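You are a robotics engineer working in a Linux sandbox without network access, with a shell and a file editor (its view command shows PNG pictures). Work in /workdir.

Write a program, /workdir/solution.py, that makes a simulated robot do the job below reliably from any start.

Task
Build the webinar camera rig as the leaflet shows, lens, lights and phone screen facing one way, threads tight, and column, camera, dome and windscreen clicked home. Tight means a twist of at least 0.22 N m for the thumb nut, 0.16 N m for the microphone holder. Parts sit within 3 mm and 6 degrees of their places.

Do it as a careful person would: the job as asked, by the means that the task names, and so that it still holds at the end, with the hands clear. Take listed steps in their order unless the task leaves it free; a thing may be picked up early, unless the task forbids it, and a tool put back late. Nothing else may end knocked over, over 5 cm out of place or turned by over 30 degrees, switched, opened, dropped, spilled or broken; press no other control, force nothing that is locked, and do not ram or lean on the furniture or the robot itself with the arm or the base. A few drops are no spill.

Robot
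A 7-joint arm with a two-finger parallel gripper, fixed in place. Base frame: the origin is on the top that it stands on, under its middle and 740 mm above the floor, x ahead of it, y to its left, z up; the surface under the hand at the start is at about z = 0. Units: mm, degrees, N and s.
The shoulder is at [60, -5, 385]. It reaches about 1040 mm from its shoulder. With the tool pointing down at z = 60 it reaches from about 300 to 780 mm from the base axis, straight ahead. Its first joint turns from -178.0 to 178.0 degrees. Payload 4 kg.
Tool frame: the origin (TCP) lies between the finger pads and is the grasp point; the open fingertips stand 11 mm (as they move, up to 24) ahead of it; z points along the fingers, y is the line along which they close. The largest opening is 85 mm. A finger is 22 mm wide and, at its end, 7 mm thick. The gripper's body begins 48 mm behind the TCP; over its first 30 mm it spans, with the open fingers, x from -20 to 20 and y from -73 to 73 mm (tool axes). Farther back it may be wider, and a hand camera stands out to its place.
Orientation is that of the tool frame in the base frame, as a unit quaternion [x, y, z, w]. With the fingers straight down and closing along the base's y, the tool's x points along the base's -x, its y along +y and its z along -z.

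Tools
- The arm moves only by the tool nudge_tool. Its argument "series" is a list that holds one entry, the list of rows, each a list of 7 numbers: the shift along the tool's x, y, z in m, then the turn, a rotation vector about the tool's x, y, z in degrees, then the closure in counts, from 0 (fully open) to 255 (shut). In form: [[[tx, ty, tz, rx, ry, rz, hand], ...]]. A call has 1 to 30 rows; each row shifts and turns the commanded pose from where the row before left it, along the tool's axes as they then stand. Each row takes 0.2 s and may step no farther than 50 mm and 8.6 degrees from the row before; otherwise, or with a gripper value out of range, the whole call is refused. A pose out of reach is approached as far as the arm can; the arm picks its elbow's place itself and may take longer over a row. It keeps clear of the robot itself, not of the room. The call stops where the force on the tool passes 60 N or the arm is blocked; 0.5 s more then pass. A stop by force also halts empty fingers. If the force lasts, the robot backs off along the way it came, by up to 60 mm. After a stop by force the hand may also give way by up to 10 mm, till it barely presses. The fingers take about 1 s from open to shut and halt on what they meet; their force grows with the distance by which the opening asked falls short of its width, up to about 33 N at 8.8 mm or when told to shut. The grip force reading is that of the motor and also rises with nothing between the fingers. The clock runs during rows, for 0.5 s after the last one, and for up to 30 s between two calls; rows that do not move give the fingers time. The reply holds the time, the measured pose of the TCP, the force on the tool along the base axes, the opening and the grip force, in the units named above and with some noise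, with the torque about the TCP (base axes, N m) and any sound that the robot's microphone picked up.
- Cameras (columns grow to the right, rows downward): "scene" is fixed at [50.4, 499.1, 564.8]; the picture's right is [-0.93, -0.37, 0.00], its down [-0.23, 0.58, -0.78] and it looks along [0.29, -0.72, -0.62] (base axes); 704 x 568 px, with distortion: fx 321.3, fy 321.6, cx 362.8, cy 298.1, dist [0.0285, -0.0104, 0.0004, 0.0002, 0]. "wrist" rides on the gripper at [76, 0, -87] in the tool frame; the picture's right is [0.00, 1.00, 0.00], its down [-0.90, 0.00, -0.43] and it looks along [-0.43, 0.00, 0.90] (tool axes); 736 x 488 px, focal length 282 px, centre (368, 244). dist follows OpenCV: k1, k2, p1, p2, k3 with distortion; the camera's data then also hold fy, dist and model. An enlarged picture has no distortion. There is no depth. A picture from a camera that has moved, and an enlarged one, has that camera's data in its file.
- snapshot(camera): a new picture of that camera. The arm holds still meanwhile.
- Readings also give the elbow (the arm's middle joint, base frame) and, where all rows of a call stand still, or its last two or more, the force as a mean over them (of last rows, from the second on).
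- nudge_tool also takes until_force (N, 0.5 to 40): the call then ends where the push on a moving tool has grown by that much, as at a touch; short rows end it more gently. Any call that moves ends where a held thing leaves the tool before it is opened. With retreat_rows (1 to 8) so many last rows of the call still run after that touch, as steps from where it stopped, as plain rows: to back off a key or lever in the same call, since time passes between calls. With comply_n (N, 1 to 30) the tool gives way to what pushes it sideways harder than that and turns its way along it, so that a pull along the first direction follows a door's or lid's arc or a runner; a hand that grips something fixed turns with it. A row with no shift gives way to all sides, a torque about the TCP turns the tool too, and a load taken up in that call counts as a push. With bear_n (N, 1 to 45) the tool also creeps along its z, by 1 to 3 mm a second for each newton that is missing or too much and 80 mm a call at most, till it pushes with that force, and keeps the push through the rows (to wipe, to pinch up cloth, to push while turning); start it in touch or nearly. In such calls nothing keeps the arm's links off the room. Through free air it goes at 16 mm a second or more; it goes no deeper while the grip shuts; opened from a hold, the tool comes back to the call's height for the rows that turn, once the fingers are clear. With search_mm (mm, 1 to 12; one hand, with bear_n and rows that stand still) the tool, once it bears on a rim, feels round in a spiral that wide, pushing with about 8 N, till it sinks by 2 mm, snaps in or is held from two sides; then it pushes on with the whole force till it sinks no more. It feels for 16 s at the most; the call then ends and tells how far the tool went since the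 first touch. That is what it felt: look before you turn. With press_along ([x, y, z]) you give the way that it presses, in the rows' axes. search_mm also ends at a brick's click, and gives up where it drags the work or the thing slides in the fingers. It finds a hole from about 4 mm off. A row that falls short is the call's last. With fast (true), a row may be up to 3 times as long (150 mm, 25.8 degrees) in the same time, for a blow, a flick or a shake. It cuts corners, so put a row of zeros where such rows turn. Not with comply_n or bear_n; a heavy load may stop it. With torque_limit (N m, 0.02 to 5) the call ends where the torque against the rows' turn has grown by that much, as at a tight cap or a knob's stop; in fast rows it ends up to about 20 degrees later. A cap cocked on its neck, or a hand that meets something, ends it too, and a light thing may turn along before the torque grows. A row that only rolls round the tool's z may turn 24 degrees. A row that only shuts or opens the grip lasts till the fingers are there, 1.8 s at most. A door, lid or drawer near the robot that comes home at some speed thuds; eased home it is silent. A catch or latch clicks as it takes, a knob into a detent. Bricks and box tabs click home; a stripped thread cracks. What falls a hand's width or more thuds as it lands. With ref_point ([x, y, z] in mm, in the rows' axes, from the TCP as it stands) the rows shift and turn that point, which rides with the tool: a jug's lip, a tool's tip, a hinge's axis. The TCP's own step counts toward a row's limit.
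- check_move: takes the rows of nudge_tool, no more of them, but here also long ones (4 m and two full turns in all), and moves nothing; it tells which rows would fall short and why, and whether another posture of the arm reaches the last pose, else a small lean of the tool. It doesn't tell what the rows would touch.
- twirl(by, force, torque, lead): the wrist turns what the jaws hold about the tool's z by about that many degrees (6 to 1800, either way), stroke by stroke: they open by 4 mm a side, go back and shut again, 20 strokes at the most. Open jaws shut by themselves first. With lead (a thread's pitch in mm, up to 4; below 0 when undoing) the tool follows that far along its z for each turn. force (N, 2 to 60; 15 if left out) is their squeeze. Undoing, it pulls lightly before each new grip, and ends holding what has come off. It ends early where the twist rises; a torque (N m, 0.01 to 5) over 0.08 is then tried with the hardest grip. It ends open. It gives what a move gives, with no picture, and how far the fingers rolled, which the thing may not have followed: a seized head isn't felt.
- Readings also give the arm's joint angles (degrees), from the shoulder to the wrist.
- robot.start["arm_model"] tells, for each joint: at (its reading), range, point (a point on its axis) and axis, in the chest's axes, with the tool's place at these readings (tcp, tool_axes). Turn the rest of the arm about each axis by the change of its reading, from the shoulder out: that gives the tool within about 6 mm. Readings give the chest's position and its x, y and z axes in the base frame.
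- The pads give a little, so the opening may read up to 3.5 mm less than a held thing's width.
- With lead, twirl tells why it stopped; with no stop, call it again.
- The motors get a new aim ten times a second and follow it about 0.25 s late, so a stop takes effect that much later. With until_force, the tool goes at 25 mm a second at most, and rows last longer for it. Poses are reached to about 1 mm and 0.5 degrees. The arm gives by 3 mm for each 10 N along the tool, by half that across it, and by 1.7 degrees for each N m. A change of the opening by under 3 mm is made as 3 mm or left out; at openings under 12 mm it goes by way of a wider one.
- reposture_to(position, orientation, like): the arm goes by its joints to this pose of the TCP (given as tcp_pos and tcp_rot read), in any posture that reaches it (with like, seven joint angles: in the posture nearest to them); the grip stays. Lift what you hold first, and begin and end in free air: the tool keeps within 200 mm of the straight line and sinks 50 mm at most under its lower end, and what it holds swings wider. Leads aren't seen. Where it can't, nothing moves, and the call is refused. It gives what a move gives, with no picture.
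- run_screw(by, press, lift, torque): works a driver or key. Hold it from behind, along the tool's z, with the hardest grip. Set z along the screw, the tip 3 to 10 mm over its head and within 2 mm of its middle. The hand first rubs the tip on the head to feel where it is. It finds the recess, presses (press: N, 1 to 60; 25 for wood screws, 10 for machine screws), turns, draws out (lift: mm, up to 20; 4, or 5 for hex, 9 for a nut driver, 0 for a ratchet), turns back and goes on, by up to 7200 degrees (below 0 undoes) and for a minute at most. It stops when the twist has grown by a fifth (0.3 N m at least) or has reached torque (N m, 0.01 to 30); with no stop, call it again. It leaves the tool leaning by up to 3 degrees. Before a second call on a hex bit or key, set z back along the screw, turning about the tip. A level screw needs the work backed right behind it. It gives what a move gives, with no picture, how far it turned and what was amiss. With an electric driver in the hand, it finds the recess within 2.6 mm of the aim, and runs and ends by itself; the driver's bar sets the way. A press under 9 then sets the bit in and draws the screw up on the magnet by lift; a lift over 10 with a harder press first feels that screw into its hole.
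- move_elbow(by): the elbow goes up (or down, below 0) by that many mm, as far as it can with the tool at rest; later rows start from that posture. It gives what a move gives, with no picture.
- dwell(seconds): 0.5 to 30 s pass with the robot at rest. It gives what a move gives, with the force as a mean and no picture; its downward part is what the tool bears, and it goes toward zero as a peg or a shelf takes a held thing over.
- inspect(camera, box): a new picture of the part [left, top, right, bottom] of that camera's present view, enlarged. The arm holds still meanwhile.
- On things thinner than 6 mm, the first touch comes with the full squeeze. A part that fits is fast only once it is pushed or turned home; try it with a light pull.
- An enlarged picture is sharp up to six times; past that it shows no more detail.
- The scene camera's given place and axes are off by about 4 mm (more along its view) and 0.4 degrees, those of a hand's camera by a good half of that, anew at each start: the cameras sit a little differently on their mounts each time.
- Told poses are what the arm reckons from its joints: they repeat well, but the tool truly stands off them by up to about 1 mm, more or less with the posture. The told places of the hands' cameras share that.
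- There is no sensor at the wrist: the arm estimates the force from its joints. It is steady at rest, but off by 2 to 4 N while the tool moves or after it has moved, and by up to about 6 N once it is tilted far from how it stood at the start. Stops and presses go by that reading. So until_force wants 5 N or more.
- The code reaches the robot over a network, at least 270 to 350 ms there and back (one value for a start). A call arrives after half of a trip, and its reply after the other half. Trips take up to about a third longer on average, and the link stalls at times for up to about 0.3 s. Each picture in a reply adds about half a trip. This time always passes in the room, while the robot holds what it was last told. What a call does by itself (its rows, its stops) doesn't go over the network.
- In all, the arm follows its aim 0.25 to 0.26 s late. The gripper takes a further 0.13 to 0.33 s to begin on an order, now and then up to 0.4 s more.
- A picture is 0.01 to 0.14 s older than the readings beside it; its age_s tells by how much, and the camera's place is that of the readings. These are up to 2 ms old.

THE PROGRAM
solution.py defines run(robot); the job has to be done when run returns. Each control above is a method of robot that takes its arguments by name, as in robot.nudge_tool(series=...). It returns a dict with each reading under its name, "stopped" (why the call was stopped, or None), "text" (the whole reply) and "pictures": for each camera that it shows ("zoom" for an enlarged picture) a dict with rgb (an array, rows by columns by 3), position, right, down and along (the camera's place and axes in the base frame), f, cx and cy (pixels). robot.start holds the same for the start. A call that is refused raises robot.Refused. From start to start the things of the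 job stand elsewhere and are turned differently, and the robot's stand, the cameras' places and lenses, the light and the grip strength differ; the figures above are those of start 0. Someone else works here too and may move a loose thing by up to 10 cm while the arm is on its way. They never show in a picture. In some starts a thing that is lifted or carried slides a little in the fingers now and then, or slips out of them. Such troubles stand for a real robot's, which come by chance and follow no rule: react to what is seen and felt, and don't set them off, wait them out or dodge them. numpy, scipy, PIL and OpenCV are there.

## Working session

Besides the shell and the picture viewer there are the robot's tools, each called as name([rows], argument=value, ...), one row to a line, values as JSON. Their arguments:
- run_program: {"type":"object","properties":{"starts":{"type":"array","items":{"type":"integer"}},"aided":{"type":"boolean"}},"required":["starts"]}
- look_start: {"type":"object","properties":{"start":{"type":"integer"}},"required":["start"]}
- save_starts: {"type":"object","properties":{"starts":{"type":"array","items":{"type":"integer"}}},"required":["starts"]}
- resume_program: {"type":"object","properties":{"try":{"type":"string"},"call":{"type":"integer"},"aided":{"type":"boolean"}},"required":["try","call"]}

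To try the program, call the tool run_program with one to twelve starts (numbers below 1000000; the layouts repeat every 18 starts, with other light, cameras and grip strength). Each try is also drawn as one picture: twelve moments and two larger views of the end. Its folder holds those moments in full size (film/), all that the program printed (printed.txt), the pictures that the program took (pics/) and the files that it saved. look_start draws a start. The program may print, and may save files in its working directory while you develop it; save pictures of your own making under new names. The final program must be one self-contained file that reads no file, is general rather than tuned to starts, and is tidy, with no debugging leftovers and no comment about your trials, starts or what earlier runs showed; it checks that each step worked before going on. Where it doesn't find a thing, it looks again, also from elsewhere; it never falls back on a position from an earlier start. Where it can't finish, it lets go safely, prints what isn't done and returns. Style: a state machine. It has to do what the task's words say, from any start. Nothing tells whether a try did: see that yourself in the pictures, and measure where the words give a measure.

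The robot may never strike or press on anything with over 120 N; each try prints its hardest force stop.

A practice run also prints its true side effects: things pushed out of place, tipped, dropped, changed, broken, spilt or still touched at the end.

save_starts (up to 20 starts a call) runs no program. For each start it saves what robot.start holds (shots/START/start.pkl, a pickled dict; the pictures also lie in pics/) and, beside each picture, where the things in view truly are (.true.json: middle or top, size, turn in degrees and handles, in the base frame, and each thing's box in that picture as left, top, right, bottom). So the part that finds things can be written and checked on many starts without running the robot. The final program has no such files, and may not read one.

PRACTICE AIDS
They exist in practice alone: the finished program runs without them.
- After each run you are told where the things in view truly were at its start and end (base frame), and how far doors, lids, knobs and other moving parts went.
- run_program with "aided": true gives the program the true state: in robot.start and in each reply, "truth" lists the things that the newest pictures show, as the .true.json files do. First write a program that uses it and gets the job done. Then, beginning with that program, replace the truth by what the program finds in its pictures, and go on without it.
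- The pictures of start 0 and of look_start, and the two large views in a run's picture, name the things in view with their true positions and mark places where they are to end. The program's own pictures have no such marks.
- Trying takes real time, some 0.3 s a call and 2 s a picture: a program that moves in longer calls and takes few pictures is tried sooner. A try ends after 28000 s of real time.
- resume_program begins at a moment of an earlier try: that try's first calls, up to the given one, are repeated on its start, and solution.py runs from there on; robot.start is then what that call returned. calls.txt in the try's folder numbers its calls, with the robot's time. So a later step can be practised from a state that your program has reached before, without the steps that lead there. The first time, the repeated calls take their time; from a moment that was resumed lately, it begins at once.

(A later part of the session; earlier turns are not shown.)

```bash
cd /workdir; cat src/l_grasps.py src/m_steps.py
```

```text
# ------------------------------------------------------------------ grasps

class Pinch:
    """Two opposite faces of a part on which the pads can close: a box that they span, and the axis between them."""

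    def __init__(self, axis, x, y, z, cost=0.0):
        box = Box(x, y, z)
        self.axis, self.cost = np.eye(3)[axis], cost
        self.width, self.centre = (box.high - box.low)[axis], (box.high + box.low) / 2
        spans = [[0] if k == axis else spread(-s / 2, s / 2, np.clip(s / 16, 1, 2.5)) for k, s in enumerate(box.high - box.low)]
        self.patch, self.size = np.array(list(itertools.product(*spans))), box.high - box.low
        self.first = X if axis == 2 else -Z

    def askew(self):
        """The same faces met at a slant, which is good enough to bring a part nearer."""
        for about, degrees in itertools.product((self.first, np.cross(self.first, self.axis)), (-30, -15, 15, 30)):
            other, rot = copy.copy(self), turn(about, degrees)[:3, :3]
            other.axis, other.first, other.cost = rot @ self.axis, rot @ self.first, self.cost + abs(degrees) / 8
            other.width = np.abs(other.axis) @ np.minimum(self.size, self.width * 1.2)
            if other.width < FULL_OPENING - 8:
                yield other


# For each kind: its weight in grams, the turns about z that leave it the same, and its pinches.
HANDLING = {
    "holder": (30, 15, [Pinch(1, 2, 33.4, (0, 40)), Pinch(2, 22, 22, (0, 40), 2)]),
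    "column": (140, 90, [Pinch(1, 20, 20, (40, 120))]),
    "crossbar": (130, 360, [Pinch(0, 40, (-75, -15), (0, 10)), Pinch(1, (20, 75), 30, (0, 10)), Pinch(1, (-75, -20), 30, (0, 10))]),
    "washer": (5, 15, [Pinch(1, 2, 28, (0, 5)), Pinch(2, 19, 19, (0, 5), 2)]),
    "nut": (15, 15, [Pinch(1, 2, 33.4, (4, 18)), Pinch(2, 13, 13, (0, 18), 2)]),
    "camera": (80, 360, [Pinch(0, 58, 30, (11, 45)), Pinch(1, 18, (-32, 17), (19, 37), 2),
                         Pinch(2, (8, 27), 30, (9, 47), 2), Pinch(2, (-27, -8), 30, (9, 47), 2)]),
    "dome": (5, 15, [Pinch(1, 2, 17.8, (0, 18)), Pinch(2, 7, 7, (0, 23), 1.5)]),
    "light": (80, 360, [Pinch(0, 74, 24, (17, 73)), Pinch(1, 36, (-2, 12), (25, 73)), Pinch(2, (7, 37), 24, (17, 73), 1),
                        Pinch(2, (-37, -7), 24, (17, 73), 1), Pinch(0, 10, 10, (0, 17), 3)]),
    "diffuser": (20, 180, [Pinch(1, 40, 4.2, (0, 66)), Pinch(0, 61.8, 4.2, (0, 66), 6)]),
    "cradle": (50, 180, [Pinch(1, 60, 24, (0, 34)), Pinch(0, 78, 24, (0, 34), 1), Pinch(2, 60, 24, (0, 34), 1)]),
    "microphone": (70, 15, [Pinch(1, 2, 22, (0, 61)), Pinch(1, 2, 19, (61, 85), 0.5)]),
    "phone": (100, 360, [Pinch(1, 40, 9, (50, 134)), Pinch(0, 66, 9, (40, 134), 2)]),
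    "windscreen": (5, 15, [Pinch(1, 2, 36, (0, 28)), Pinch(2, 8, 8, (0, 41), 4)]),
}
SLACKS = ((7.0, 0.0), (3.0, 1.5))  # room between a pad and the part before closing, and what that costs
STAND_OFF, LIFT, HOVER, RELEASE = 55.0, 30.0, 7.0, 3.5


class Reach:
    """All grasps of a pinch from one direction; they differ in where the pads lie on the faces."""

    def __init__(self, kind, pinch, along, closing):
        shape, self.width = SHAPES[kind], pinch.width
        self.frame = pose(np.column_stack([np.cross(closing, along), closing, along]), pinch.centre)
        patch, tip = (pinch.patch @ self.frame[:3, :3])[:, ::2], fingertip(pinch.width)
        heart, axis = apply(inverse(self.frame), [shape.skin.mean(0), (0, 0, pinch.centre[2])])[:, ::2]
        low, high = patch.min(0) + (-6, 2 - tip), patch.max(0) + (6, 22 - tip)
        step = np.clip(np.sqrt(np.prod(high - low) / 170), 1.5, 5)
        spots = np.array(list(itertools.product(*(step * np.arange(a // step, b // step + 1) for a, b in zip(low, high)))))
        on_pad = patch - spots[:, None]
        touch = (np.abs(on_pad[..., 0]) < 10) & (on_pad[..., 1] < tip - 1) & (on_pad[..., 1] > tip - 35)
        count = np.maximum(touch.sum(1), 1)
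        centre = np.einsum("np,npk->nk", touch, on_pad) / count[:, None]
        extent = np.sqrt(np.sum(touch * np.sum((on_pad - centre[:, None]) ** 2, -1), 1) / count) + 0.01
        across = self.frame[2, [2, 0]] * (1, -1)
        lever = HANDLING[kind][0] * np.linalg.norm(spots + centre - heart, axis=1) + 150 * np.abs((spots + centre - axis) @ across)
        cost = pinch.cost + (8 + lever / 200) / extent + np.square(centre[:, 0] / 7)
        cost += np.square(np.maximum(7 + centre[:, 1] - tip, 0) / 4) + np.square(np.maximum(tip - centre[:, 1] - 15, 0) / 5)
        self.spots = spots
        gaps = self.gaps(apply(inverse(self.frame), shape.cloud), hand_boxes(self.width + 1, self.width + 14, sweep=40), 3)
        keep = (gaps > 0.2) & (cost < 16)
        self.spots, self.cost = spots[keep], cost[keep]

    @property
    def offsets(self):
        return np.insert(self.spots, 1, 0, axis=1)

    def gaps(self, points, boxes, enough):
        """For each grasp, how far the hand stays from points that are given in this frame."""
        low, high = self.offsets.min(0), self.offsets.max(0)
        gaps = np.full(len(self.spots), float(enough))
        for middle, half in zip(*boxes):
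            near = points[np.all(np.abs(points - middle - (low + high) / 2) < half + (high - low) / 2 + enough, 1)] - middle
            near = near[::len(near) // 700 + 1]
            if len(near):
                flat = np.maximum(*(np.abs(near[:, 2 * k] - self.spots[:, k, None]) - half[2 * k] for k in (0, 1)))
                gaps = np.minimum(gaps, np.maximum(flat, np.abs(near[:, 1]) - half[1]).min(1))
        return gaps


@functools.cache
def reaches(kind, askew):
    pinches = [other for pinch in HANDLING[kind][2] for other in (pinch.askew() if askew else [pinch])]
    found = [Reach(kind, pinch, turn(pinch.axis, degrees)[:3, :3] @ pinch.first, sign * pinch.axis)
             for pinch, degrees, sign in itertools.product(pinches, range(0, 360, 15), (1, -1))]
    return [reach for reach in found if len(reach.spots)]


def spins(kind):
    return turn(Z, np.arange(0, 360, HANDLING[kind][1]))


class Site:
    """What it costs to have the hand on a part at some pose, and a rise above it, for each of its grasps."""

    def __init__(self, kind, T, rise, room, arm, slacks=SLACKS, screwed=False, askew=False):
        self.kind, self.T, self.rise, self.room, self.kin = kind, T, rise, room, arm.kin
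        self.reaches, self.slacks, self.screwed, self.known = reaches(kind, askew), slacks, screwed, {}
        self.points = room.near(T[None, :3, 3], 480)
        self.poses = T @ spins(kind)
        frames = np.array([r.frame @ pose(None, r.offsets[r.cost.argmin()]) for r in self.reaches])
        tools = self.poses @ frames[:, None]
        tilt = angle(tools[..., :3, 2], -Z)
        self.rough = np.full(tilt.shape, np.inf)
        fits = tilt < (5 if screwed else 96)
        fits[fits] = self.room.hand_gaps(moved(tools[fits], 18 * Z), hand_boxes(0, 0)) > 0
        if fits.any():
            self.rough[fits] = self.kin.postures(moved(tools[fits], -6 * tools[fits][:, :3, 2]))[1].min(1)
        self.leaning = np.square(tilt / 55)
        self.rough += self.leaning
        self.least = self.rough.min(1)

    def costs(self, index):
        """For each grasp of a reach: the cost, and the spin and slack that have it."""
        if index not in self.known:
            count = len(self.reaches[index].spots)
            best, choice = np.full(count, np.inf), np.zeros((count, 2))
            for spin in np.argsort(self.rough[index]):
                if self.rough[index, spin] >= best.min() + 0.3:
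                    break
                cost, slack = self.spin_costs(index, spin)
                choice[cost < best] = np.column_stack([np.full(count, spin), slack])[cost < best]
                best = np.minimum(best, cost)
            self.known[index] = best, choice
        return self.known[index]

    def bounds(self):
        """For each reach, the least that a grasp here can cost; exact for the better ones."""
        bounds, best = self.least + [reach.cost.min() for reach in self.reaches], np.inf
        for index in np.argsort(bounds):
            if bounds[index] >= best + 6:
                break
            bounds[index] = np.min(self.reaches[index].cost + self.costs(index)[0])
            best = min(best, bounds[index])
        return bounds

    def spin_costs(self, index, spin):
        reach = self.reaches[index]
        frame = self.poses[spin] @ reach.frame
        tools = frame @ pose(None, reach.offsets)
        points, up = apply(inverse(frame), self.points), frame[2, :3]
        ahead = np.abs(points - self.rise / 2 * up - reach.offsets.mean(0) - (22, 0, -180)) - self.rise / 2 * np.abs(up)
        points = points[np.all(ahead < (92, 90, 215) + np.ptp(reach.offsets, axis=0) / 1.5, 1)]
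        options = []
        for slack, extra in self.slacks:
            boxes = hand_boxes(reach.width, min(reach.width + 2 * slack, FULL_OPENING), sweep=STAND_OFF, padding=4)
            ground = self.room.hand_gaps(tools, boxes)
            gaps = reach.gaps(points, boxes, 8) if ground.max() > 1 else ground
            for share in (0.5, 1) if gaps.max() > 1 and up[2] > -0.99 else ():
                gaps = np.minimum(gaps, reach.gaps(points - share * self.rise * up, boxes, 8))
            cost = extra + 4 * np.square(1 - gaps / 8) + 2 * np.square(np.maximum(1 - ground / 4, 0))
            options.append(np.where(np.minimum(gaps, ground) > 1, cost, np.inf))
            if gaps.min() > 5 or ground.max() <= 1:
                break
        cost, slack = np.min(options, 0), np.array(self.slacks)[np.argmin(options, 0), 0]
        if self.screwed:
            cost[np.abs(reach.spots[:, 0]) > 0.1] = np.inf
        fits = np.flatnonzero(np.isfinite(cost))
        if len(fits):
            postures, strains = self.kin.postures(np.concatenate([tools[fits], moved(tools[fits], self.rise * Z)]))
            strains = strains.reshape(2, len(fits), -1).max(0)
            cost[fits] += strains.min(1) + self.leaning[index, spin]
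            if self.room.arm_gap(self.kin.forward(postures[strains.min(1).argmin(), strains.min(0).argmin()])[1]) < 10:
                cost += 5
        return cost, slack


class Move:
    """One way to take a part at one site and bring it to another."""

    def __init__(self, cost, index, spot, start, end):
        reach = start.reaches[index]
        self.cost, self.index, self.width, self.final, self.askew = cost, index, reach.width, False, False
        self.grasp = reach.frame @ pose(None, reach.offsets[spot])
        (first, self.slack), (last, self.end_slack) = start.costs(index)[1][spot], end.costs(index)[1][spot]
        self.start, self.end = start.poses[int(first)], end.poses[int(last)]


def best_move(start, end, limit=30.0, shunned=None):
    """The cheapest move between two sites, or None; `shunned` adds costs to some reaches."""
    own = [r.cost + (shunned or {}).get(k, 0) for k, r in enumerate(start.reaches)]
    bounds, best = start.least + end.least + [cost.min() for cost in own], None
    for index in np.argsort(bounds):
        if bounds[index] >= limit:
            break
        cost = own[index] + start.costs(index)[0]
        if cost.min() + end.least[index] < limit:
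            cost = cost + end.costs(index)[0]
            if cost.min() < limit:
                limit, best = cost.min(), Move(cost.min(), index, cost.argmin(), start, end)
    return best


# For each kind, its directions that may point up when it is put down to be taken afresh.
RESTS = {"holder": [Z, X], "column": tilts(86.3), "crossbar": [Z], "washer": [Z], "nut": [Z, X], "camera": [Z, -Y, X, -X],
         "dome": [Z, X], "light": [Y, -Y, X, -X], "diffuser": [Y], "cradle": [Z, Y], "microphone": [Z, X],
         "phone": [Y, -Y], "windscreen": [Z, X]}


def rest_poses(shape, turns, relief, board):
    """For each of the turns, poses on level places that have room round them and lie within easy reach."""
    rough = (relief.high - relief.low > 1.5) | (relief.high > 26)
    flat, loose, low = (cv2.distanceTransform(np.uint8(mask), cv2.DIST_L2, 5) * relief.CELL
                        for mask in (~rough, relief.high < 26, relief.high < 60))
    spots = apply(board, list(itertools.product(range(-456, 441, 8), range(-136, 185, 8), [0])))
    spots[:, 2] = relief.under(spots[None], relief.low)[0]
    handy = np.square((np.linalg.norm(spots[:, :2], axis=1) - 540) / 130) + 1.5 * (np.abs(spots[:, 2] - BOARD_TOP) > 2)
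    handy += 4 * np.square(np.maximum(1 - relief.under(spots[None], low)[0] / 170, 0))
    for T in moved(turns, -apply(turns, shape.middle[None])[:, 0] * (1, 1, 0) - apply(turns, shape.edge).min(1) * Z):
        points = spots[:, None] + apply(T, shape.edge[::len(shape.edge) // 40 + 1])
        level, room = relief.under(points, flat), relief.under(points, loose)
        cost = handy + np.square(np.maximum(1 - level.min(1) / 25, 0)) + 8 * np.mean(np.square(np.maximum(1 - room / 50, 0)), 1)
        cost += 100 * ((level.min(1) < 5) | (np.abs(relief.under(points, relief.low) - spots[:, 2:]).max(1) > 1.5))
        for _ in range(2):
            if cost.min() < 100:
                yield moved(T, spots[cost.argmin()])
                cost += 100 * (np.linalg.norm(spots - spots[cost.argmin()], axis=1) < 110)


def best_relay(start, end, rests, limit, shunned):
    """The first move of the cheapest way with a rest; failing that, a move to the rest that is most upright."""
    def hindrance(rest):
        return 25 + angle(rest.T[:3, 2], Z) / 15

    best = None
    bounds = [(np.min(start.bounds + rest.least), min(np.min(end.bounds + rest.least), hindrance(rest))) for rest in rests]
    for k in np.argsort(np.sum(bounds, 1))[:25] if rests else ():
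        first = sum(bounds[k]) < limit and best_move(start, rests[k], limit - bounds[k][1], shunned)
        if first:
            second = best_move(rests[k], end, hindrance(rests[k]))
            first.total = first.cost + (second.cost if second else hindrance(rests[k]))
            if first.total < limit:
                limit, best = first.total, first
    return best


class Planner:
    """Chooses the next move for a part that is to end at a goal, by way of a rest if need be."""

    def __init__(self, arm, bench, coming):
        self.arm, self.bench, self.coming = arm, bench, coming

    def site(self, thing, room, askew=False):
        return Site(thing.kind, thing.pose, LIFT, room, self.arm, askew=askew)

    def seat(self, step, goal, room):
        return Site(step.kind, goal, step.depth + HOVER, room, self.arm, ((RELEASE, 0),), bool(step.twist))

    def rests(self, thing, turns, room, askew=False):
        relief = Relief(self.bench.board, self.bench.standing(thing) + self.coming)
        return [Site(thing.kind, T, 20, room, self.arm, askew=askew)
                for T in rest_poses(thing.shape, turns, relief, self.bench.board)]

    def onward(self, thing, step, goal, *ignored):
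        room = self.bench.room(thing, *ignored)
        start, end = self.site(thing, room), self.seat(step, goal, room)
        direct = best_move(start, end, shunned=thing.shunned)
        if direct:
            direct.final = True
        if direct and (direct.cost < end.bounds.min() + 7 or np.isinf(start.bounds.min())):
            return direct
        if np.isinf(end.bounds.min()):
            return None
        return self.aside(thing, start, end, direct.cost - 3 if direct else 70) or direct

    def aside(self, thing, start, end, limit=70):
        """A move to a rest from which the part can be taken better."""
        if np.isfinite(start.bounds.min()):
            rests = self.rests(thing, standings(RESTS[thing.kind], 30, thing.shape.round), start.room)
            return best_relay(start, end, rests, limit, thing.shunned)

    def haul(self, thing):
        """A move that brings a part, lying as it does, to where there is more room."""
        room, best = self.bench.room(thing), None
        start = self.site(thing, room, askew=True)
        for rest in self.rests(thing, turn(Z, np.arange(-60, 61, 30)) @ pose(thing.pose[:3, :3]), room, askew=True):
            best = best_move(start, rest, best.cost if best else 45) or best
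        if best:
            best.askew = True
        return best


# ------------------------------------------------------ the leaflet's steps

class Step:
    """A part goes on another at a place in that one's frame, the last `depth` mm of its way down in contact."""

    def __init__(self, name, kind, on, place, depth, click=False, twist=None):
        self.name, self.kind, self.on, self.place, self.depth = name, kind, on, shift(*place), depth
        self.click, self.twist = click, twist


STEPS = [
    Step("microphone holder", "holder", "base", (-85, -40, 16), 11, twist=0.16),
    Step("column", "column", "base", (0, 45, 16), 20, click=True),
    Step("crossbar", "crossbar", "column", (0, 0, 124), 31),
    Step("washer", "washer", "column", (0, 0, 134), 21),
    Step("thumb nut", "nut", "column", (0, 0, 139), 16, twist=0.22),
    Step("camera", "camera", "crossbar", (0, -58, 1), 9, click=True),
    Step("dome", "dome", "camera", (0, 0, 47), 8, click=True),
    Step("left light", "light", "crossbar", (-115, 0, 1), 17),
    Step("right light", "light", "crossbar", (115, 0, 1), 17),
    Step("left diffuser", "diffuser", "left light", (0, -5, 23), 50),
    Step("right diffuser", "diffuser", "right light", (0, -5, 23), 50),
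    Step("cradle", "cradle", "base", (80, -40, 8), 8),
    Step("microphone", "microphone", "microphone holder", (0, 0, 16), 24),
    Step("phone", "phone", "cradle", (0, 0, 6), 28),
    Step("windscreen", "windscreen", "microphone", (0, 0, 62), 26, click=True),
]
```

```bash
cd /workdir; cat src/n_builder.py dev/trace.py dev/lib.py dev/show.py dev/ed.py dev/build.py
```

```text
# ------------------------------------------------------------ state machine

class Builder:
    """Each state is a method that does one thing, checks it and returns the next state."""

    def __init__(self, robot):
        self.arm = Arm(robot)
        self.bench = Bench(self.arm)
        self.rig = {"base": self.bench.base}
        self.step = self.part = self.move = self.held = self.last_seen = None
        self.setbacks = collections.Counter()

    def run(self, state):
        while state:
            try:
                state = state()
            except Trouble as trouble:
                print(f"{self.step.name if self.step else 'survey'}: {trouble}")
                state = self.recover if state != self.recover else self.finish

    # ---- what is where

    def goals(self):
        """Where every part is to end, going by the parts that are built in already."""
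        goals = {name: thing.pose for name, thing in self.rig.items()}
        for step in STEPS:
            goals.setdefault(step.name, goals[step.on] @ step.place)
        return goals

    @property
    def support(self):
        return self.rig[self.step.on]

    def destination(self):
        """Where the held part is to go, turned as planned."""
        return self.support.pose @ self.move.place if self.move.final else self.move.end

    def in_hand(self):
        return self.arm.tool @ self.held

    def carrying(self, held):
        self.held, self.arm.load = held, None if held is None else (self.part.shape, held)

    # ---- states

    def survey(self):
        self.bench.survey()
        return self.choose

    def choose(self):
        self.step = next((step for step in STEPS if step.name not in self.rig), None)
        if self.step is None:
            return self.finish
        loose = [t for t in self.bench.parts if t.kind == self.step.kind and not t.built]
        goal = self.goals()[self.step.name][:3, 3]
        self.part = min(loose, key=lambda t: np.inf if t.pose is None else np.linalg.norm(t.middle - goal))
        self.last_seen = None
        return self.find

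    def find(self):
        part, bench = self.part, self.bench
        if part.pose is None:
            near, self.last_seen = self.last_seen, None
            bench.look_for(part, near)
        if part.pose is not None and not part.views and not part.racked:
            self.last_seen = part.middle
            bench.examine(part)
        if part.pose is None:
            raise Trouble("the part isn't to be seen")
        return self.plan

    def plan(self):
        goals = self.goals()
        planner = Planner(self.arm, self.bench, [(SHAPES[s.kind], goals[s.name]) for s in STEPS[:STEPS.index(self.step)]])
        self.move = planner.onward(self.part, self.step, goals[self.step.name]) or planner.haul(self.part)
        if self.move is None:
            raise Trouble("there is no way to take the part")
        self.move.place = inverse(self.support.pose) @ self.move.end
        self.move.spin = inverse(self.part.pose) @ self.move.start
        return self.reach

    def reach(self):
        arm, part, move = self.arm, self.part, self.move
        grasp = move.spin @ move.grasp
        tool = part.pose @ grasp
        arm.grip(min(move.width + 2 * move.slack, FULL_OPENING))
        if not arm.travel(tool @ shift(z=-STAND_OFF), self.bench.room(), [tool, moved(tool, LIFT * Z)]):
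            part.shun(move)
            raise Trouble("no clear way to the part")
        if not self.bench.confirm(part, arm.photograph(part.frame(8))):
            part.views, part.racked = [], False
            raise Trouble("the part has moved")
        tool = part.pose @ grasp
        arm.straight(tool @ shift(z=-22))
        arm.straight(tool, until_force=9)
        if np.linalg.norm(arm.tool[:3, 3] - tool[:3, 3]) > 2.5:
            part.shun(move)
            part.views = []
            raise Trouble("the hand met something on its way in")
        return self.take

    def take(self):
        arm, part, move = self.arm, self.part, self.move
        arm.grip(0)
        part.views, part.racked, self.last_seen = [], False, part.middle
        if not (0.5 if move.askew else 0.7) * move.width - 2 < arm.opening < move.width + 4:
            part.shun(move)
            raise Trouble(f"the fingers closed to {arm.opening:.1f} mm")
        held = inverse(arm.tool) @ part.pose @ move.spin
        self.carrying(held if move.askew else squeezed(held, move.grasp))
        part.pose = None
        arm.straight(moved(arm.tool, LIFT * Z), mm=10)
        self.see_held()
        return self.carry

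    def see_held(self, view=None):
        """Finds out how the part sits in the fingers."""
        arm, part = self.arm, self.part
        self.last_seen = apply(self.in_hand(), part.shape.middle)
        view = view or arm.photograph(apply(self.in_hand(), part.shape.box(10)))
        T, merit = fit_held(part.shape, self.in_hand(), self.bench.evidence([view], self.last_seen)[0], self.move.askew)
        part.merit = merit
        if arm.opening < 0.5 * self.move.width - 2:
            self.carrying(None)
            raise Trouble("the part has slipped out")
        self.carrying(inverse(view.tool) @ T)

    def carry(self):
        arm, rise = self.arm, (self.step.depth + HOVER if self.move.final else 12)
        tool = self.destination() @ inverse(self.held)
        if not arm.travel(moved(tool, (rise + 6) * Z), self.bench.room(), [tool]):
            self.part.shun(self.move)
            raise Trouble("no clear way with the part")
        return self.align if self.move.final else self.put_down

    def put_down(self):
        arm, shape = self.arm, self.part.shape
        self.see_held()
        tool = self.move.end @ inverse(self.held)
        arm.straight(moved(tool, 6 * Z))
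        arm.straight(moved(tool, -3 * Z), mm=1.5, until_force=5)
        arm.ease_off()
        return self.let_go

    def align(self):
        arm, step, support = self.arm, self.step, self.support
        for _ in range(3):
            site = apply(self.destination(), CORNERS * (28, 28, 8) + Z * min(step.depth, 20))
            view = arm.photograph(np.vstack([site, apply(self.in_hand(), self.part.shape.box(4))]), tiles=2)
            self.see_held(view)
            support.pose = refine(support.shape, support.pose, [view], (2, 1.2, 0.8), leeway([1, 1, 0.4], 0.4),
                                  blockers=self.bench.blockers(support, (self.part.shape, self.in_hand())),
                                  pivot=step.place[:3, 3])
            target = moved(self.destination(), (step.depth + 3) * Z)
            near = np.linalg.norm((target - self.in_hand())[:2, 3]) < 1 and turn_between(target, self.in_hand()) < 1.5
            arm.settle(target @ inverse(self.held))
            if near:
                break
        return self.insert

    def height(self):
        """How far the held part is over its seat."""
        return (self.in_hand() - self.destination())[2, 3]

    def insert(self):
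        arm, step = self.arm, self.step
        seat = self.destination() @ inverse(self.held)
        arm.straight(moved(seat, -1.5 * Z), mm=2.5, until_force=8)
        if self.height() > 2.5 and not step.twist:
            arm.bear(20 if step.click else 9, search_mm=3)
        elif step.click:
            arm.bear(20)
        if step.twist:
            return self.screw
        arm.ease_off()
        return self.let_go

    def screw(self):
        arm = self.arm
        for _ in range(3):
            arm.call("twirl", by=1800, force=20, torque=1.4 * self.step.twist, lead=1.5)
            if "twist" in arm.reply["text"]:
                break
        return self.let_go

    def let_go(self):
        arm, part = self.arm, self.part
        part.pose = self.in_hand()
        self.carrying(None)
        arm.grip(min(self.move.width + 2 * self.move.end_slack, FULL_OPENING))
        arm.straight(arm.tool @ shift(z=-STAND_OFF), mm=15)
        return self.check if self.move.final else self.find

    def check(self):
        part, step = self.part, self.step
        part.pose = self.destination()
        view = self.arm.photograph(part.frame(12), tiles=2)
        T = refine(part.shape, part.pose, [view], (4, 2.5, 1.5, 1), leeway([1, 1, 4], 2), blockers=self.bench.blockers(part))
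        part.merit = self.bench.score(part, T, [view])
        part.off = inverse(part.pose) @ T
        part.pose, part.built, self.rig[step.name] = T @ inverse(self.move.place) @ step.place, True, part
        return self.choose

    def recover(self):
        arm = self.arm
        self.setbacks[self.step] += 1
        if self.step is None or self.setbacks[self.step] > 6:
            return self.finish
        if self.held is not None:
            return self.finish
        arm.grip(max(arm.opening, self.move.width + 8) if self.move else FULL_OPENING)
        arm.straight(arm.tool @ shift(z=-STAND_OFF), mm=15)
        return self.find

    def finish(self):
        missing = [step.name for step in STEPS if step.name not in self.rig]
        print("Not done: " + ", ".join(missing) if missing else "The rig is built.")


def squeezed(held, grasp):
    """The pose in the hand after the pads have turned and pushed the part square to them."""
    centre = apply(held, grasp[:3, 3])
    held = turned_about(held, centre, swing(held[:3, :3] @ grasp[:3, 1], Y))
    return moved(held, -centre[1] * Y)


def fit_held(shape, T, evidence, askew):
    """The pose and score of a held part, which may have slid or swung between the pads."""
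    tool = evidence.view.tool
    axes, freedom = tool[:3, :3], np.diag([1.0] * 6 if askew else [1, 0.1, 1, 0.1, 1, 0.1])

    def rate(tried, blur):
        return scores(shape, tried, [evidence], blur) - 0.004 * np.linalg.norm((tried - T)[:, :3, 3], axis=1)

    poses, merits = evolve(shape, np.array([T] * 5), rate, COARSE_TO_FINE[2:] + FINE[3:], freedom @ np.kron(np.eye(2), axes.T))
    pivot, prior = apply(inverse(T), tool[:3, 3]), leeway([1, 0.4, 1], [1.5, 4, 1.5], axes)
    still = refine(shape, T, [evidence.view], (2, 1.2, 0.8), prior, pivot=pivot)
    slid = refine(shape, poses[merits.argmax()], [evidence.view], (1.2, 0.8), prior, pivot=pivot)
    merits = scores(shape, np.array([still, slid]), [evidence], 0.8)
    return (slid, merits[1]) if merits[1] > merits[0] + 0.12 else (still, merits[0])


def run(robot):
    builder = Builder(robot)
    builder.run(builder.survey)


# ---- practice-only tracing
import pickle,time,os,json
np.set_printoptions(precision=1,suppress=True,linewidth=200)
_log=open('o.txt','w');_n=[0,0]
def P(*x): _log.write(' '.join(f'{v:.2f}' if isinstance(v,(float,np.floating)) else str(v) for v in x)+'\n');_log.flush()
_print=print
def print(*x): P('!!',*x);_print(*x)
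def _d(A,B):
    "B relative to A in world axes"
    return f"{(B-A)[:3,3]}{Rotation.from_matrix(B[:3,:3]@A[:3,:3].T).as_rotvec(degrees=True)}"
def _ov(name,view,items):
    k=2 if view.size.max()<500 else 1
    im=(255*(view.rgb/255.)**.7).astype(np.uint8).copy()
    for sh,T in items:
        idx=edges_in_view(sh,T,view,[i for i in items if i[1] is not T],most=3000)
        for u in view.project(apply(T,sh.edge[idx]))[0]: cv2.circle(im,(int(u[0]*16),int(u[1]*16)),16,(0,255,0),-1,cv2.LINE_AA,4)
    _n[1]+=1;cv2.imwrite(f'v{_n[1]:03d}_{name}.jpg',im[:,:,::-1],[1,88])
    c=view.told;pickle.dump((dict(rgb=cv2.imencode('.jpg',view.rgb,[1,97])[1],position=c[:3,3],right=c[:3,0],down=c[:3,1],along=c[:3,2],f=view.f,cx=view.centre[0]+.5,cy=view.centre[1]+.5),view.tool,view.opening,view.mount.error,[([k for k in SHAPES if SHAPES[k] is s][0],T) for s,T in items]),open(f'v{_n[1]:03d}.pkl','wb'))
    return _n[1]
class Spy:
    def __init__(s,r): s.r=r;s.start=r.start;s.Refused=r.Refused
    def __getattr__(s,name):
        def f(**k):
            rep=getattr(s.r,name)(**k);_n[0]+=1
            if name not in('inspect','snapshot'):
                o={a:b for a,b in k.items() if a not in('series','position','orientation','like','press_along')}
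                extra=[l for l in rep['text'].split('\n') if l.strip() and l.split(':')[0].strip(' 0123456789') not in _KEYS]
                if o or extra or rep['stopped'] or name!='nudge_tool':
                    P(f"   #{_n[0]} {name[:6]} {o or ''} t={rep['time_s']} z={rep['tcp_pos'][2]} F={rep['ft_force']} op={rep['opening']}",(rep['stopped'] or '').replace('the force on the tool changed by as much as was asked; the commanded pose now lies on the row\'s line, as far along as the tool got','TOUCH'),' | '.join(extra)[:330])
            return rep
        return f
_KEYS={"joints allow a turn about the tool's z of",'stopped','stopped in row','time_s','tcp_pos','tcp_rot','ft_force','torque','opening','gripper_force','joint angles','elbow','chest position','chest axes','mean force'}
def _wrap(cls,name,after):
    old=getattr(cls,name)
    def f(s,*a,**k):
        pre=dict(s.__dict__);pre['poses']={id(x):x.pose for x in a if isinstance(x,Thing)};pre['support']=s.support.pose if cls is Builder and s.step else None
        r=None
        try: r=old(s,*a,**k);return r
        finally:
            try: after(s,pre,r,*a)
            except Exception as e: P('trace error',name,repr(e))
    f.__name__=name;setattr(cls,name,f)
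def _brd(b,t): return f"{apply(inverse(b.board),t.middle).round()} tilt {angle(t.pose[:3,2],Z):.0f}" if t.pose is not None else 'LOST'
_wrap(Bench,'identify',lambda b,p,r,seen:P('found',[(t.kind[:4],round(float(getattr(t,'merit',0)),2)) for t in b.parts if not t.built]))
def _pk(v):
    c=v.told;return (dict(rgb=cv2.imencode('.jpg',v.rgb,[1,97])[1],position=c[:3,3],right=c[:3,0],down=c[:3,1],along=c[:3,2],f=v.f,cx=v.centre[0]+.5,cy=v.centre[1]+.5),v.tool)
_wrap(Bench,'take_stock',lambda b,p,r,seen,wide:pickle.dump(({z:[_pk(v) for v in vs] for z,vs in seen.items()},[_pk(v) for v in wide],p['board']),open('survey.pkl','wb')))
def _ex(b,p,r,t):
    P('  examine',t.kind,t.merit,_brd(b,t),_d(p['poses'][id(t)],t.pose) if t.pose is not None else '',[_ov('exam_'+t.kind,v,[(t.shape,t.pose)]) for v in t.views])
_wrap(Bench,'examine',_ex)
_wrap(Bench,'confirm',lambda b,p,r,t,v:P('  confirm',r,t.merit,_d(p['poses'][id(t)],t.pose),_ov('conf_'+t.kind,v,[(t.shape,t.pose)])))
_wrap(Bench,'look_for',lambda b,p,r,t,near=None:P('  look_for',t.kind,getattr(t,'merit',0),_brd(b,t)))
def _pl(s,p,r):
    m=s.move
    if m: P('  plan','final' if m.final else 'haul' if m.askew else 'rest',m.cost,f"tilt {angle((m.start@m.grasp)[:3,2],-Z):.0f}>{angle((m.end@m.grasp)[:3,2],-Z):.0f} w {m.width:.1f} slack {m.slack} at {m.grasp[:3,3]}",'' if m.final else apply(inverse(s.bench.board),m.end[:3,3]),'cpu',round(time.process_time()))
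_wrap(Builder,'plan',_pl)
_fit=fit_held;_last=[None]
def fit_held(shape,T,e,*a):
    r=_fit(shape,T,e,*a);_last[0]=e.view;return r
def _sh(s,p,r,view=None):
    if s.held is not None:
        items=[(s.part.shape,_last[0].tool@s.held)]+([(s.support.shape,s.support.pose)] if view else [])
        P('  held',s.part.merit,'op',s.arm.opening,_d(p['held'],s.held),_ov('held_'+s.part.kind,_last[0],items))
_wrap(Builder,'see_held',_sh)
_wrap(Builder,'align',lambda s,p,r:P('  aligned: support moved',_d(p['support'],s.support.pose),'part off',_d(s.destination(),s.in_hand())))
_wrap(Builder,'insert',lambda s,p,r:P('  inserted',_d(s.destination(),s.in_hand()),s.arm.force))
_wrap(Builder,'screw',lambda s,p,r:P('  screwed',_d(s.destination(),s.in_hand()),s.arm.force))
_photo=Arm.photograph
def _ph(s,*a,**k):
    _last[0]=_photo(s,*a,**k);return _last[0]
Arm.photograph=_ph
_wrap(Builder,'check',lambda s,p,r:P('  check',s.part.merit,_d(np.eye(4),s.part.off),_ov('check_'+s.part.kind,_last[0],[(s.part.shape,s.part.pose)])))
def _save(s,p,r):
    P('==',s.step.name if s.step else 'end','call',_n[0],'t',s.arm.reply['time_s'],'cpu',round(time.process_time()),'real',round(time.time()-_t0))
    b=s.bench;things=[b.base,b.leaflet]+b.parts
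    pickle.dump((b.board,b.cast,s.arm.mount.error,[(t.pose,t.built,t.racked) for t in things],{k:things.index(t) for k,t in s.rig.items()},s.arm.closure),open(f'state{_n[0]}.pkl','wb'))
_wrap(Builder,'choose',_save)
_t0=time.time()
def run(robot):
    s=Builder(Spy(robot));state=s.survey
    if robot.start['time_s']>1:
        b=s.bench;things=[b.base,b.leaflet]+b.parts;path=open('/workdir/dev/resume.txt').read().strip()
        b.board,b.cast,e,L,rig,s.arm.closure=pickle.load(open(path,'rb'));s.arm.mount.set(e);_n[0]=int(path.split('state')[-1][:-4])
        for t,l in zip(things,L): t.pose,t.built,t.racked=l
        s.rig={k:things[i] for k,i in rig.items()};state=s.choose
        st0=pickle.load(open('/workdir/shots/0/start.pkl','rb'));robot.start.setdefault('pictures',{}).setdefault('wrist',st0['pictures']['wrist'])
    try: s.run(state)
    except Exception:
        import traceback;P(traceback.format_exc());_print('CRASH')
import glob,sys,pickle,json,time
sys.path.insert(0,'/workdir/tmp')
from mos import mosaic
for _f in sorted(glob.glob('/workdir/src/[a-y]_*.py')): exec(compile(open(_f).read(),_f,'exec'))
np.set_printoptions(precision=2,suppress=True,linewidth=170)
def overlay(view,items,crop=None,gamma=.7,size=None):
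    im=(255*(view.rgb/255.)**gamma).astype(np.uint8).copy(); k=1;o=np.zeros(2)
    if crop is not None:
        sh,T=items[0]; uv=view.project(apply(T,sh.edge))[0]; c=(uv.max(0)+uv.min(0))/2; r=max(10,min(400,(uv.max(0)-uv.min(0)).max()/2*crop))
        k=size/(2*r);o=c-r; im=cv2.warpAffine(im,np.array([[k,0,-o[0]*k],[0,k,-o[1]*k]]),(size,size),flags=cv2.INTER_CUBIC)
    for sh,T in items:
        idx=edges_in_view(sh,T,view,most=3000)
        for u in (view.project(apply(T,sh.edge[idx]))[0]-o)*k: cv2.circle(im,(int(u[0]*16),int(u[1]*16)),14,(0,255,0),-1,cv2.LINE_AA,4)
    return im
def dims_fit(items,mount,iters=(3,2,1.5,1.2,1,.8,.7,.6,.6),cal=True,free=True):
    """items: list of [name,T,views,prior]; fits poses, mount and the faces of the shapes"""
    def params(sh):
        out=[]
        for k,p in enumerate(sh.pieces):
            out+= [(k,a,s) for a in range(3) for s in (0,1)] if isinstance(p,Box) else [(k,a,i) for i in range(len(p.radii)) for a in 'rz']
        return out
    def basis(sh,pts):
        P=params(sh);D=np.zeros((len(pts),len(P),3))
        for j,(k,a,s) in enumerate(P):
            p=sh.pieces[k]
            if isinstance(p,Box):
                on=np.all((pts>p.low-1e-6)&(pts<p.high+1e-6),1)&(((np.abs(pts-p.low)<1e-6)|(np.abs(pts-p.high)<1e-6)).sum(1)>=2)
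                D[on&(np.abs(pts[:,a]-(p.low,p.high)[s][a])<1e-6),j,a]=1
            else:
                q=apply(inverse(p.place),pts);r=np.hypot(q[:,0],q[:,1]);on=np.abs(r-np.interp(q[:,2],p.heights,p.radii))<1e-4
                on&=(q[:,2]>p.heights[0]-1e-6)&(q[:,2]<p.heights[-1]+1e-6)
                w=np.interp(q[:,2],p.heights,np.eye(len(p.radii))[s])*on
                d=unit(q*[1,1,0]) if a=='r' else np.tile(Z,(len(q),1))
                D[:,j]=w[:,None]*(d@p.place[:3,:3].T)
        return D
    import copy
    names=sorted({i[0] for i in items});sh={n:copy.copy(SHAPES[n]) for n in names};D={n:basis(SHAPES[n],SHAPES[n].edge) for n in names}
    off={};N=6+6*len(items)
    for n in names: off[n]=N;N+=D[n].shape[1]
    x=np.zeros(N);T0=[i[1].copy() for i in items]
    for it,reach in enumerate(np.repeat(iters,2)):
        A=np.zeros((N,N));b=np.zeros(N);Pm=leeway(2.5,.3)*(1 if cal else 1e6);A[:6,:6]=Pm;b[:6]=-Pm@mount.error*cal
        for n in names:
            s=slice(off[n],off[n]+D[n].shape[1]);w=(1/1.5**2 if free and it>3 else 1e3);A[s,s]+=np.eye(D[n].shape[1])*w;b[s]-=x[s]*w
            sh[n].edge=SHAPES[n].edge+np.einsum('pjk,j->pk',D[n],x[s])
        for k,(n,T,views,prior) in enumerate(items):
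            c=apply(T,sh[n].middle);s=slice(6+6*k,12+6*k)
            drift=np.r_[c-apply(T0[k],sh[n].middle),Rotation.from_matrix(T[:3,:3]@T0[k][:3,:3].T).as_rotvec()];A[s,s]+=prior;b[s]-=prior@drift
            for v in views:
                idx=edges_in_view(SHAPES[n],T,v,most=900)
                if len(idx)<6: continue
                J,g,w=edge_equations(sh[n],T,v,idx,reach,c);F=np.zeros((len(idx),N));F[:,s]=J
                pts=apply(T,sh[n].edge[idx]);R=v.camera[:3,:3];F[:,:3]=-J[:,:3]@R;F[:,3:6]=-np.cross(pts-v.eye,J[:,:3])@R
                F[:,off[n]:off[n]+D[n].shape[1]]=np.einsum('pjk,pk->pj',D[n][idx],J[:,:3]@T[:3,:3])
                A+=F.T*w@F;b+=F.T@(w*g)
        d=np.linalg.solve(A,b);x+=d;mount.set(mount.error+d[:6])
        for k,i in enumerate(items): i[1]=nudged(i[1],apply(i[1],sh[i[0]].middle),d[6+6*k:12+6*k])
    dg=np.diag(A)
    if free:
      for n in names:
        P=params(SHAPES[n]);line=n+': '
        for k,p in enumerate(SHAPES[n].pieces):
            t=[]
            for j,(kk,a,s) in enumerate(P):
                if kk!=k: continue
                v=(p.low,p.high)[s][a] if isinstance(p,Box) else (p.radii if a=='r' else p.heights)[s]
                t.append(f'{v+x[off[n]+j]:.1f}' if dg[off[n]+j]>8 else f'({v:g})')
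            line+=('B[' if isinstance(p,Box) else 'L[')+' '.join(t)+'] '
        print(line)
    print('mount',mount.error[:3],np.degrees(mount.error[3:]))
    return sh
def load_ov(n):
    st,L=pickle.load(open(f'/workdir/data/ov{n}.pkl','rb'));M=Mount();V=[View(p,T,85,M) for p,T in L]
    tr=json.load(open(f'/workdir/shots/{n}/pics/000_scene.true.json'))['things']
    cb=[t for t in tr if t['name']=='crossbar'][0]
    return st,V,M,shift(*cb['centre'][:2])@turn(Z,cb['yaw'])@shift(0,112),tr
import sys,glob,cv2;sys.path.insert(0,'/workdir/tmp')
from mos import mosaic
# usage: show.py RUN n n n ... [-wWIDTH] [-cCOLS]
W=480;C=4;ims=[];run=None
for a in sys.argv[1:]:
    if a[:2]=='-w':W=int(a[2:]);continue
    if a[:2]=='-c':C=int(a[2:]);continue
    if '_' in a: run=glob.glob(f'/workdir/runs/{a.replace("_","_start")}')[0];continue
    for f in glob.glob(f'{run}/v{int(a):03d}_*.jpg'):
        im=cv2.imread(f)[:,:,::-1];s=min(W/im.shape[1],W*.75/im.shape[0]);im=cv2.resize(im,None,fx=s,fy=s,interpolation=cv2.INTER_AREA).copy();cv2.putText(im,f.split('/')[-1][1:-4],(3,14),0,.5,(255,255,0));ims.append(im)
mosaic(ims,min(C,len(ims)),'/workdir/tmp/a.jpg')
def sub(p,a,b):
    p=p if p[0]=='/' else __import__('glob').glob(f'/workdir/src/{p}_*.py')[0]
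    s=open(p).read(); assert a in s,(p,a); open(p,'w').write(s.replace(a,b))
def between(p,a,b,new):
    p=p if p[0]=='/' else __import__('glob').glob(f'/workdir/src/{p}_*.py')[0]
    s=open(p).read(); i=s.index(a); j=s.index(b,i) if b else len(s); open(p,'w').write(s[:i]+new+s[j:])
import glob,sys
s=''.join(open(f).read() for f in sorted(glob.glob('/workdir/src/[a-y]_*.py')))
for f in sys.argv[1:]: s+=open(f).read()
open('/workdir/solution.py','w').write(s); compile(s,'s','exec'); print(s.count('\n'),'lines')
```

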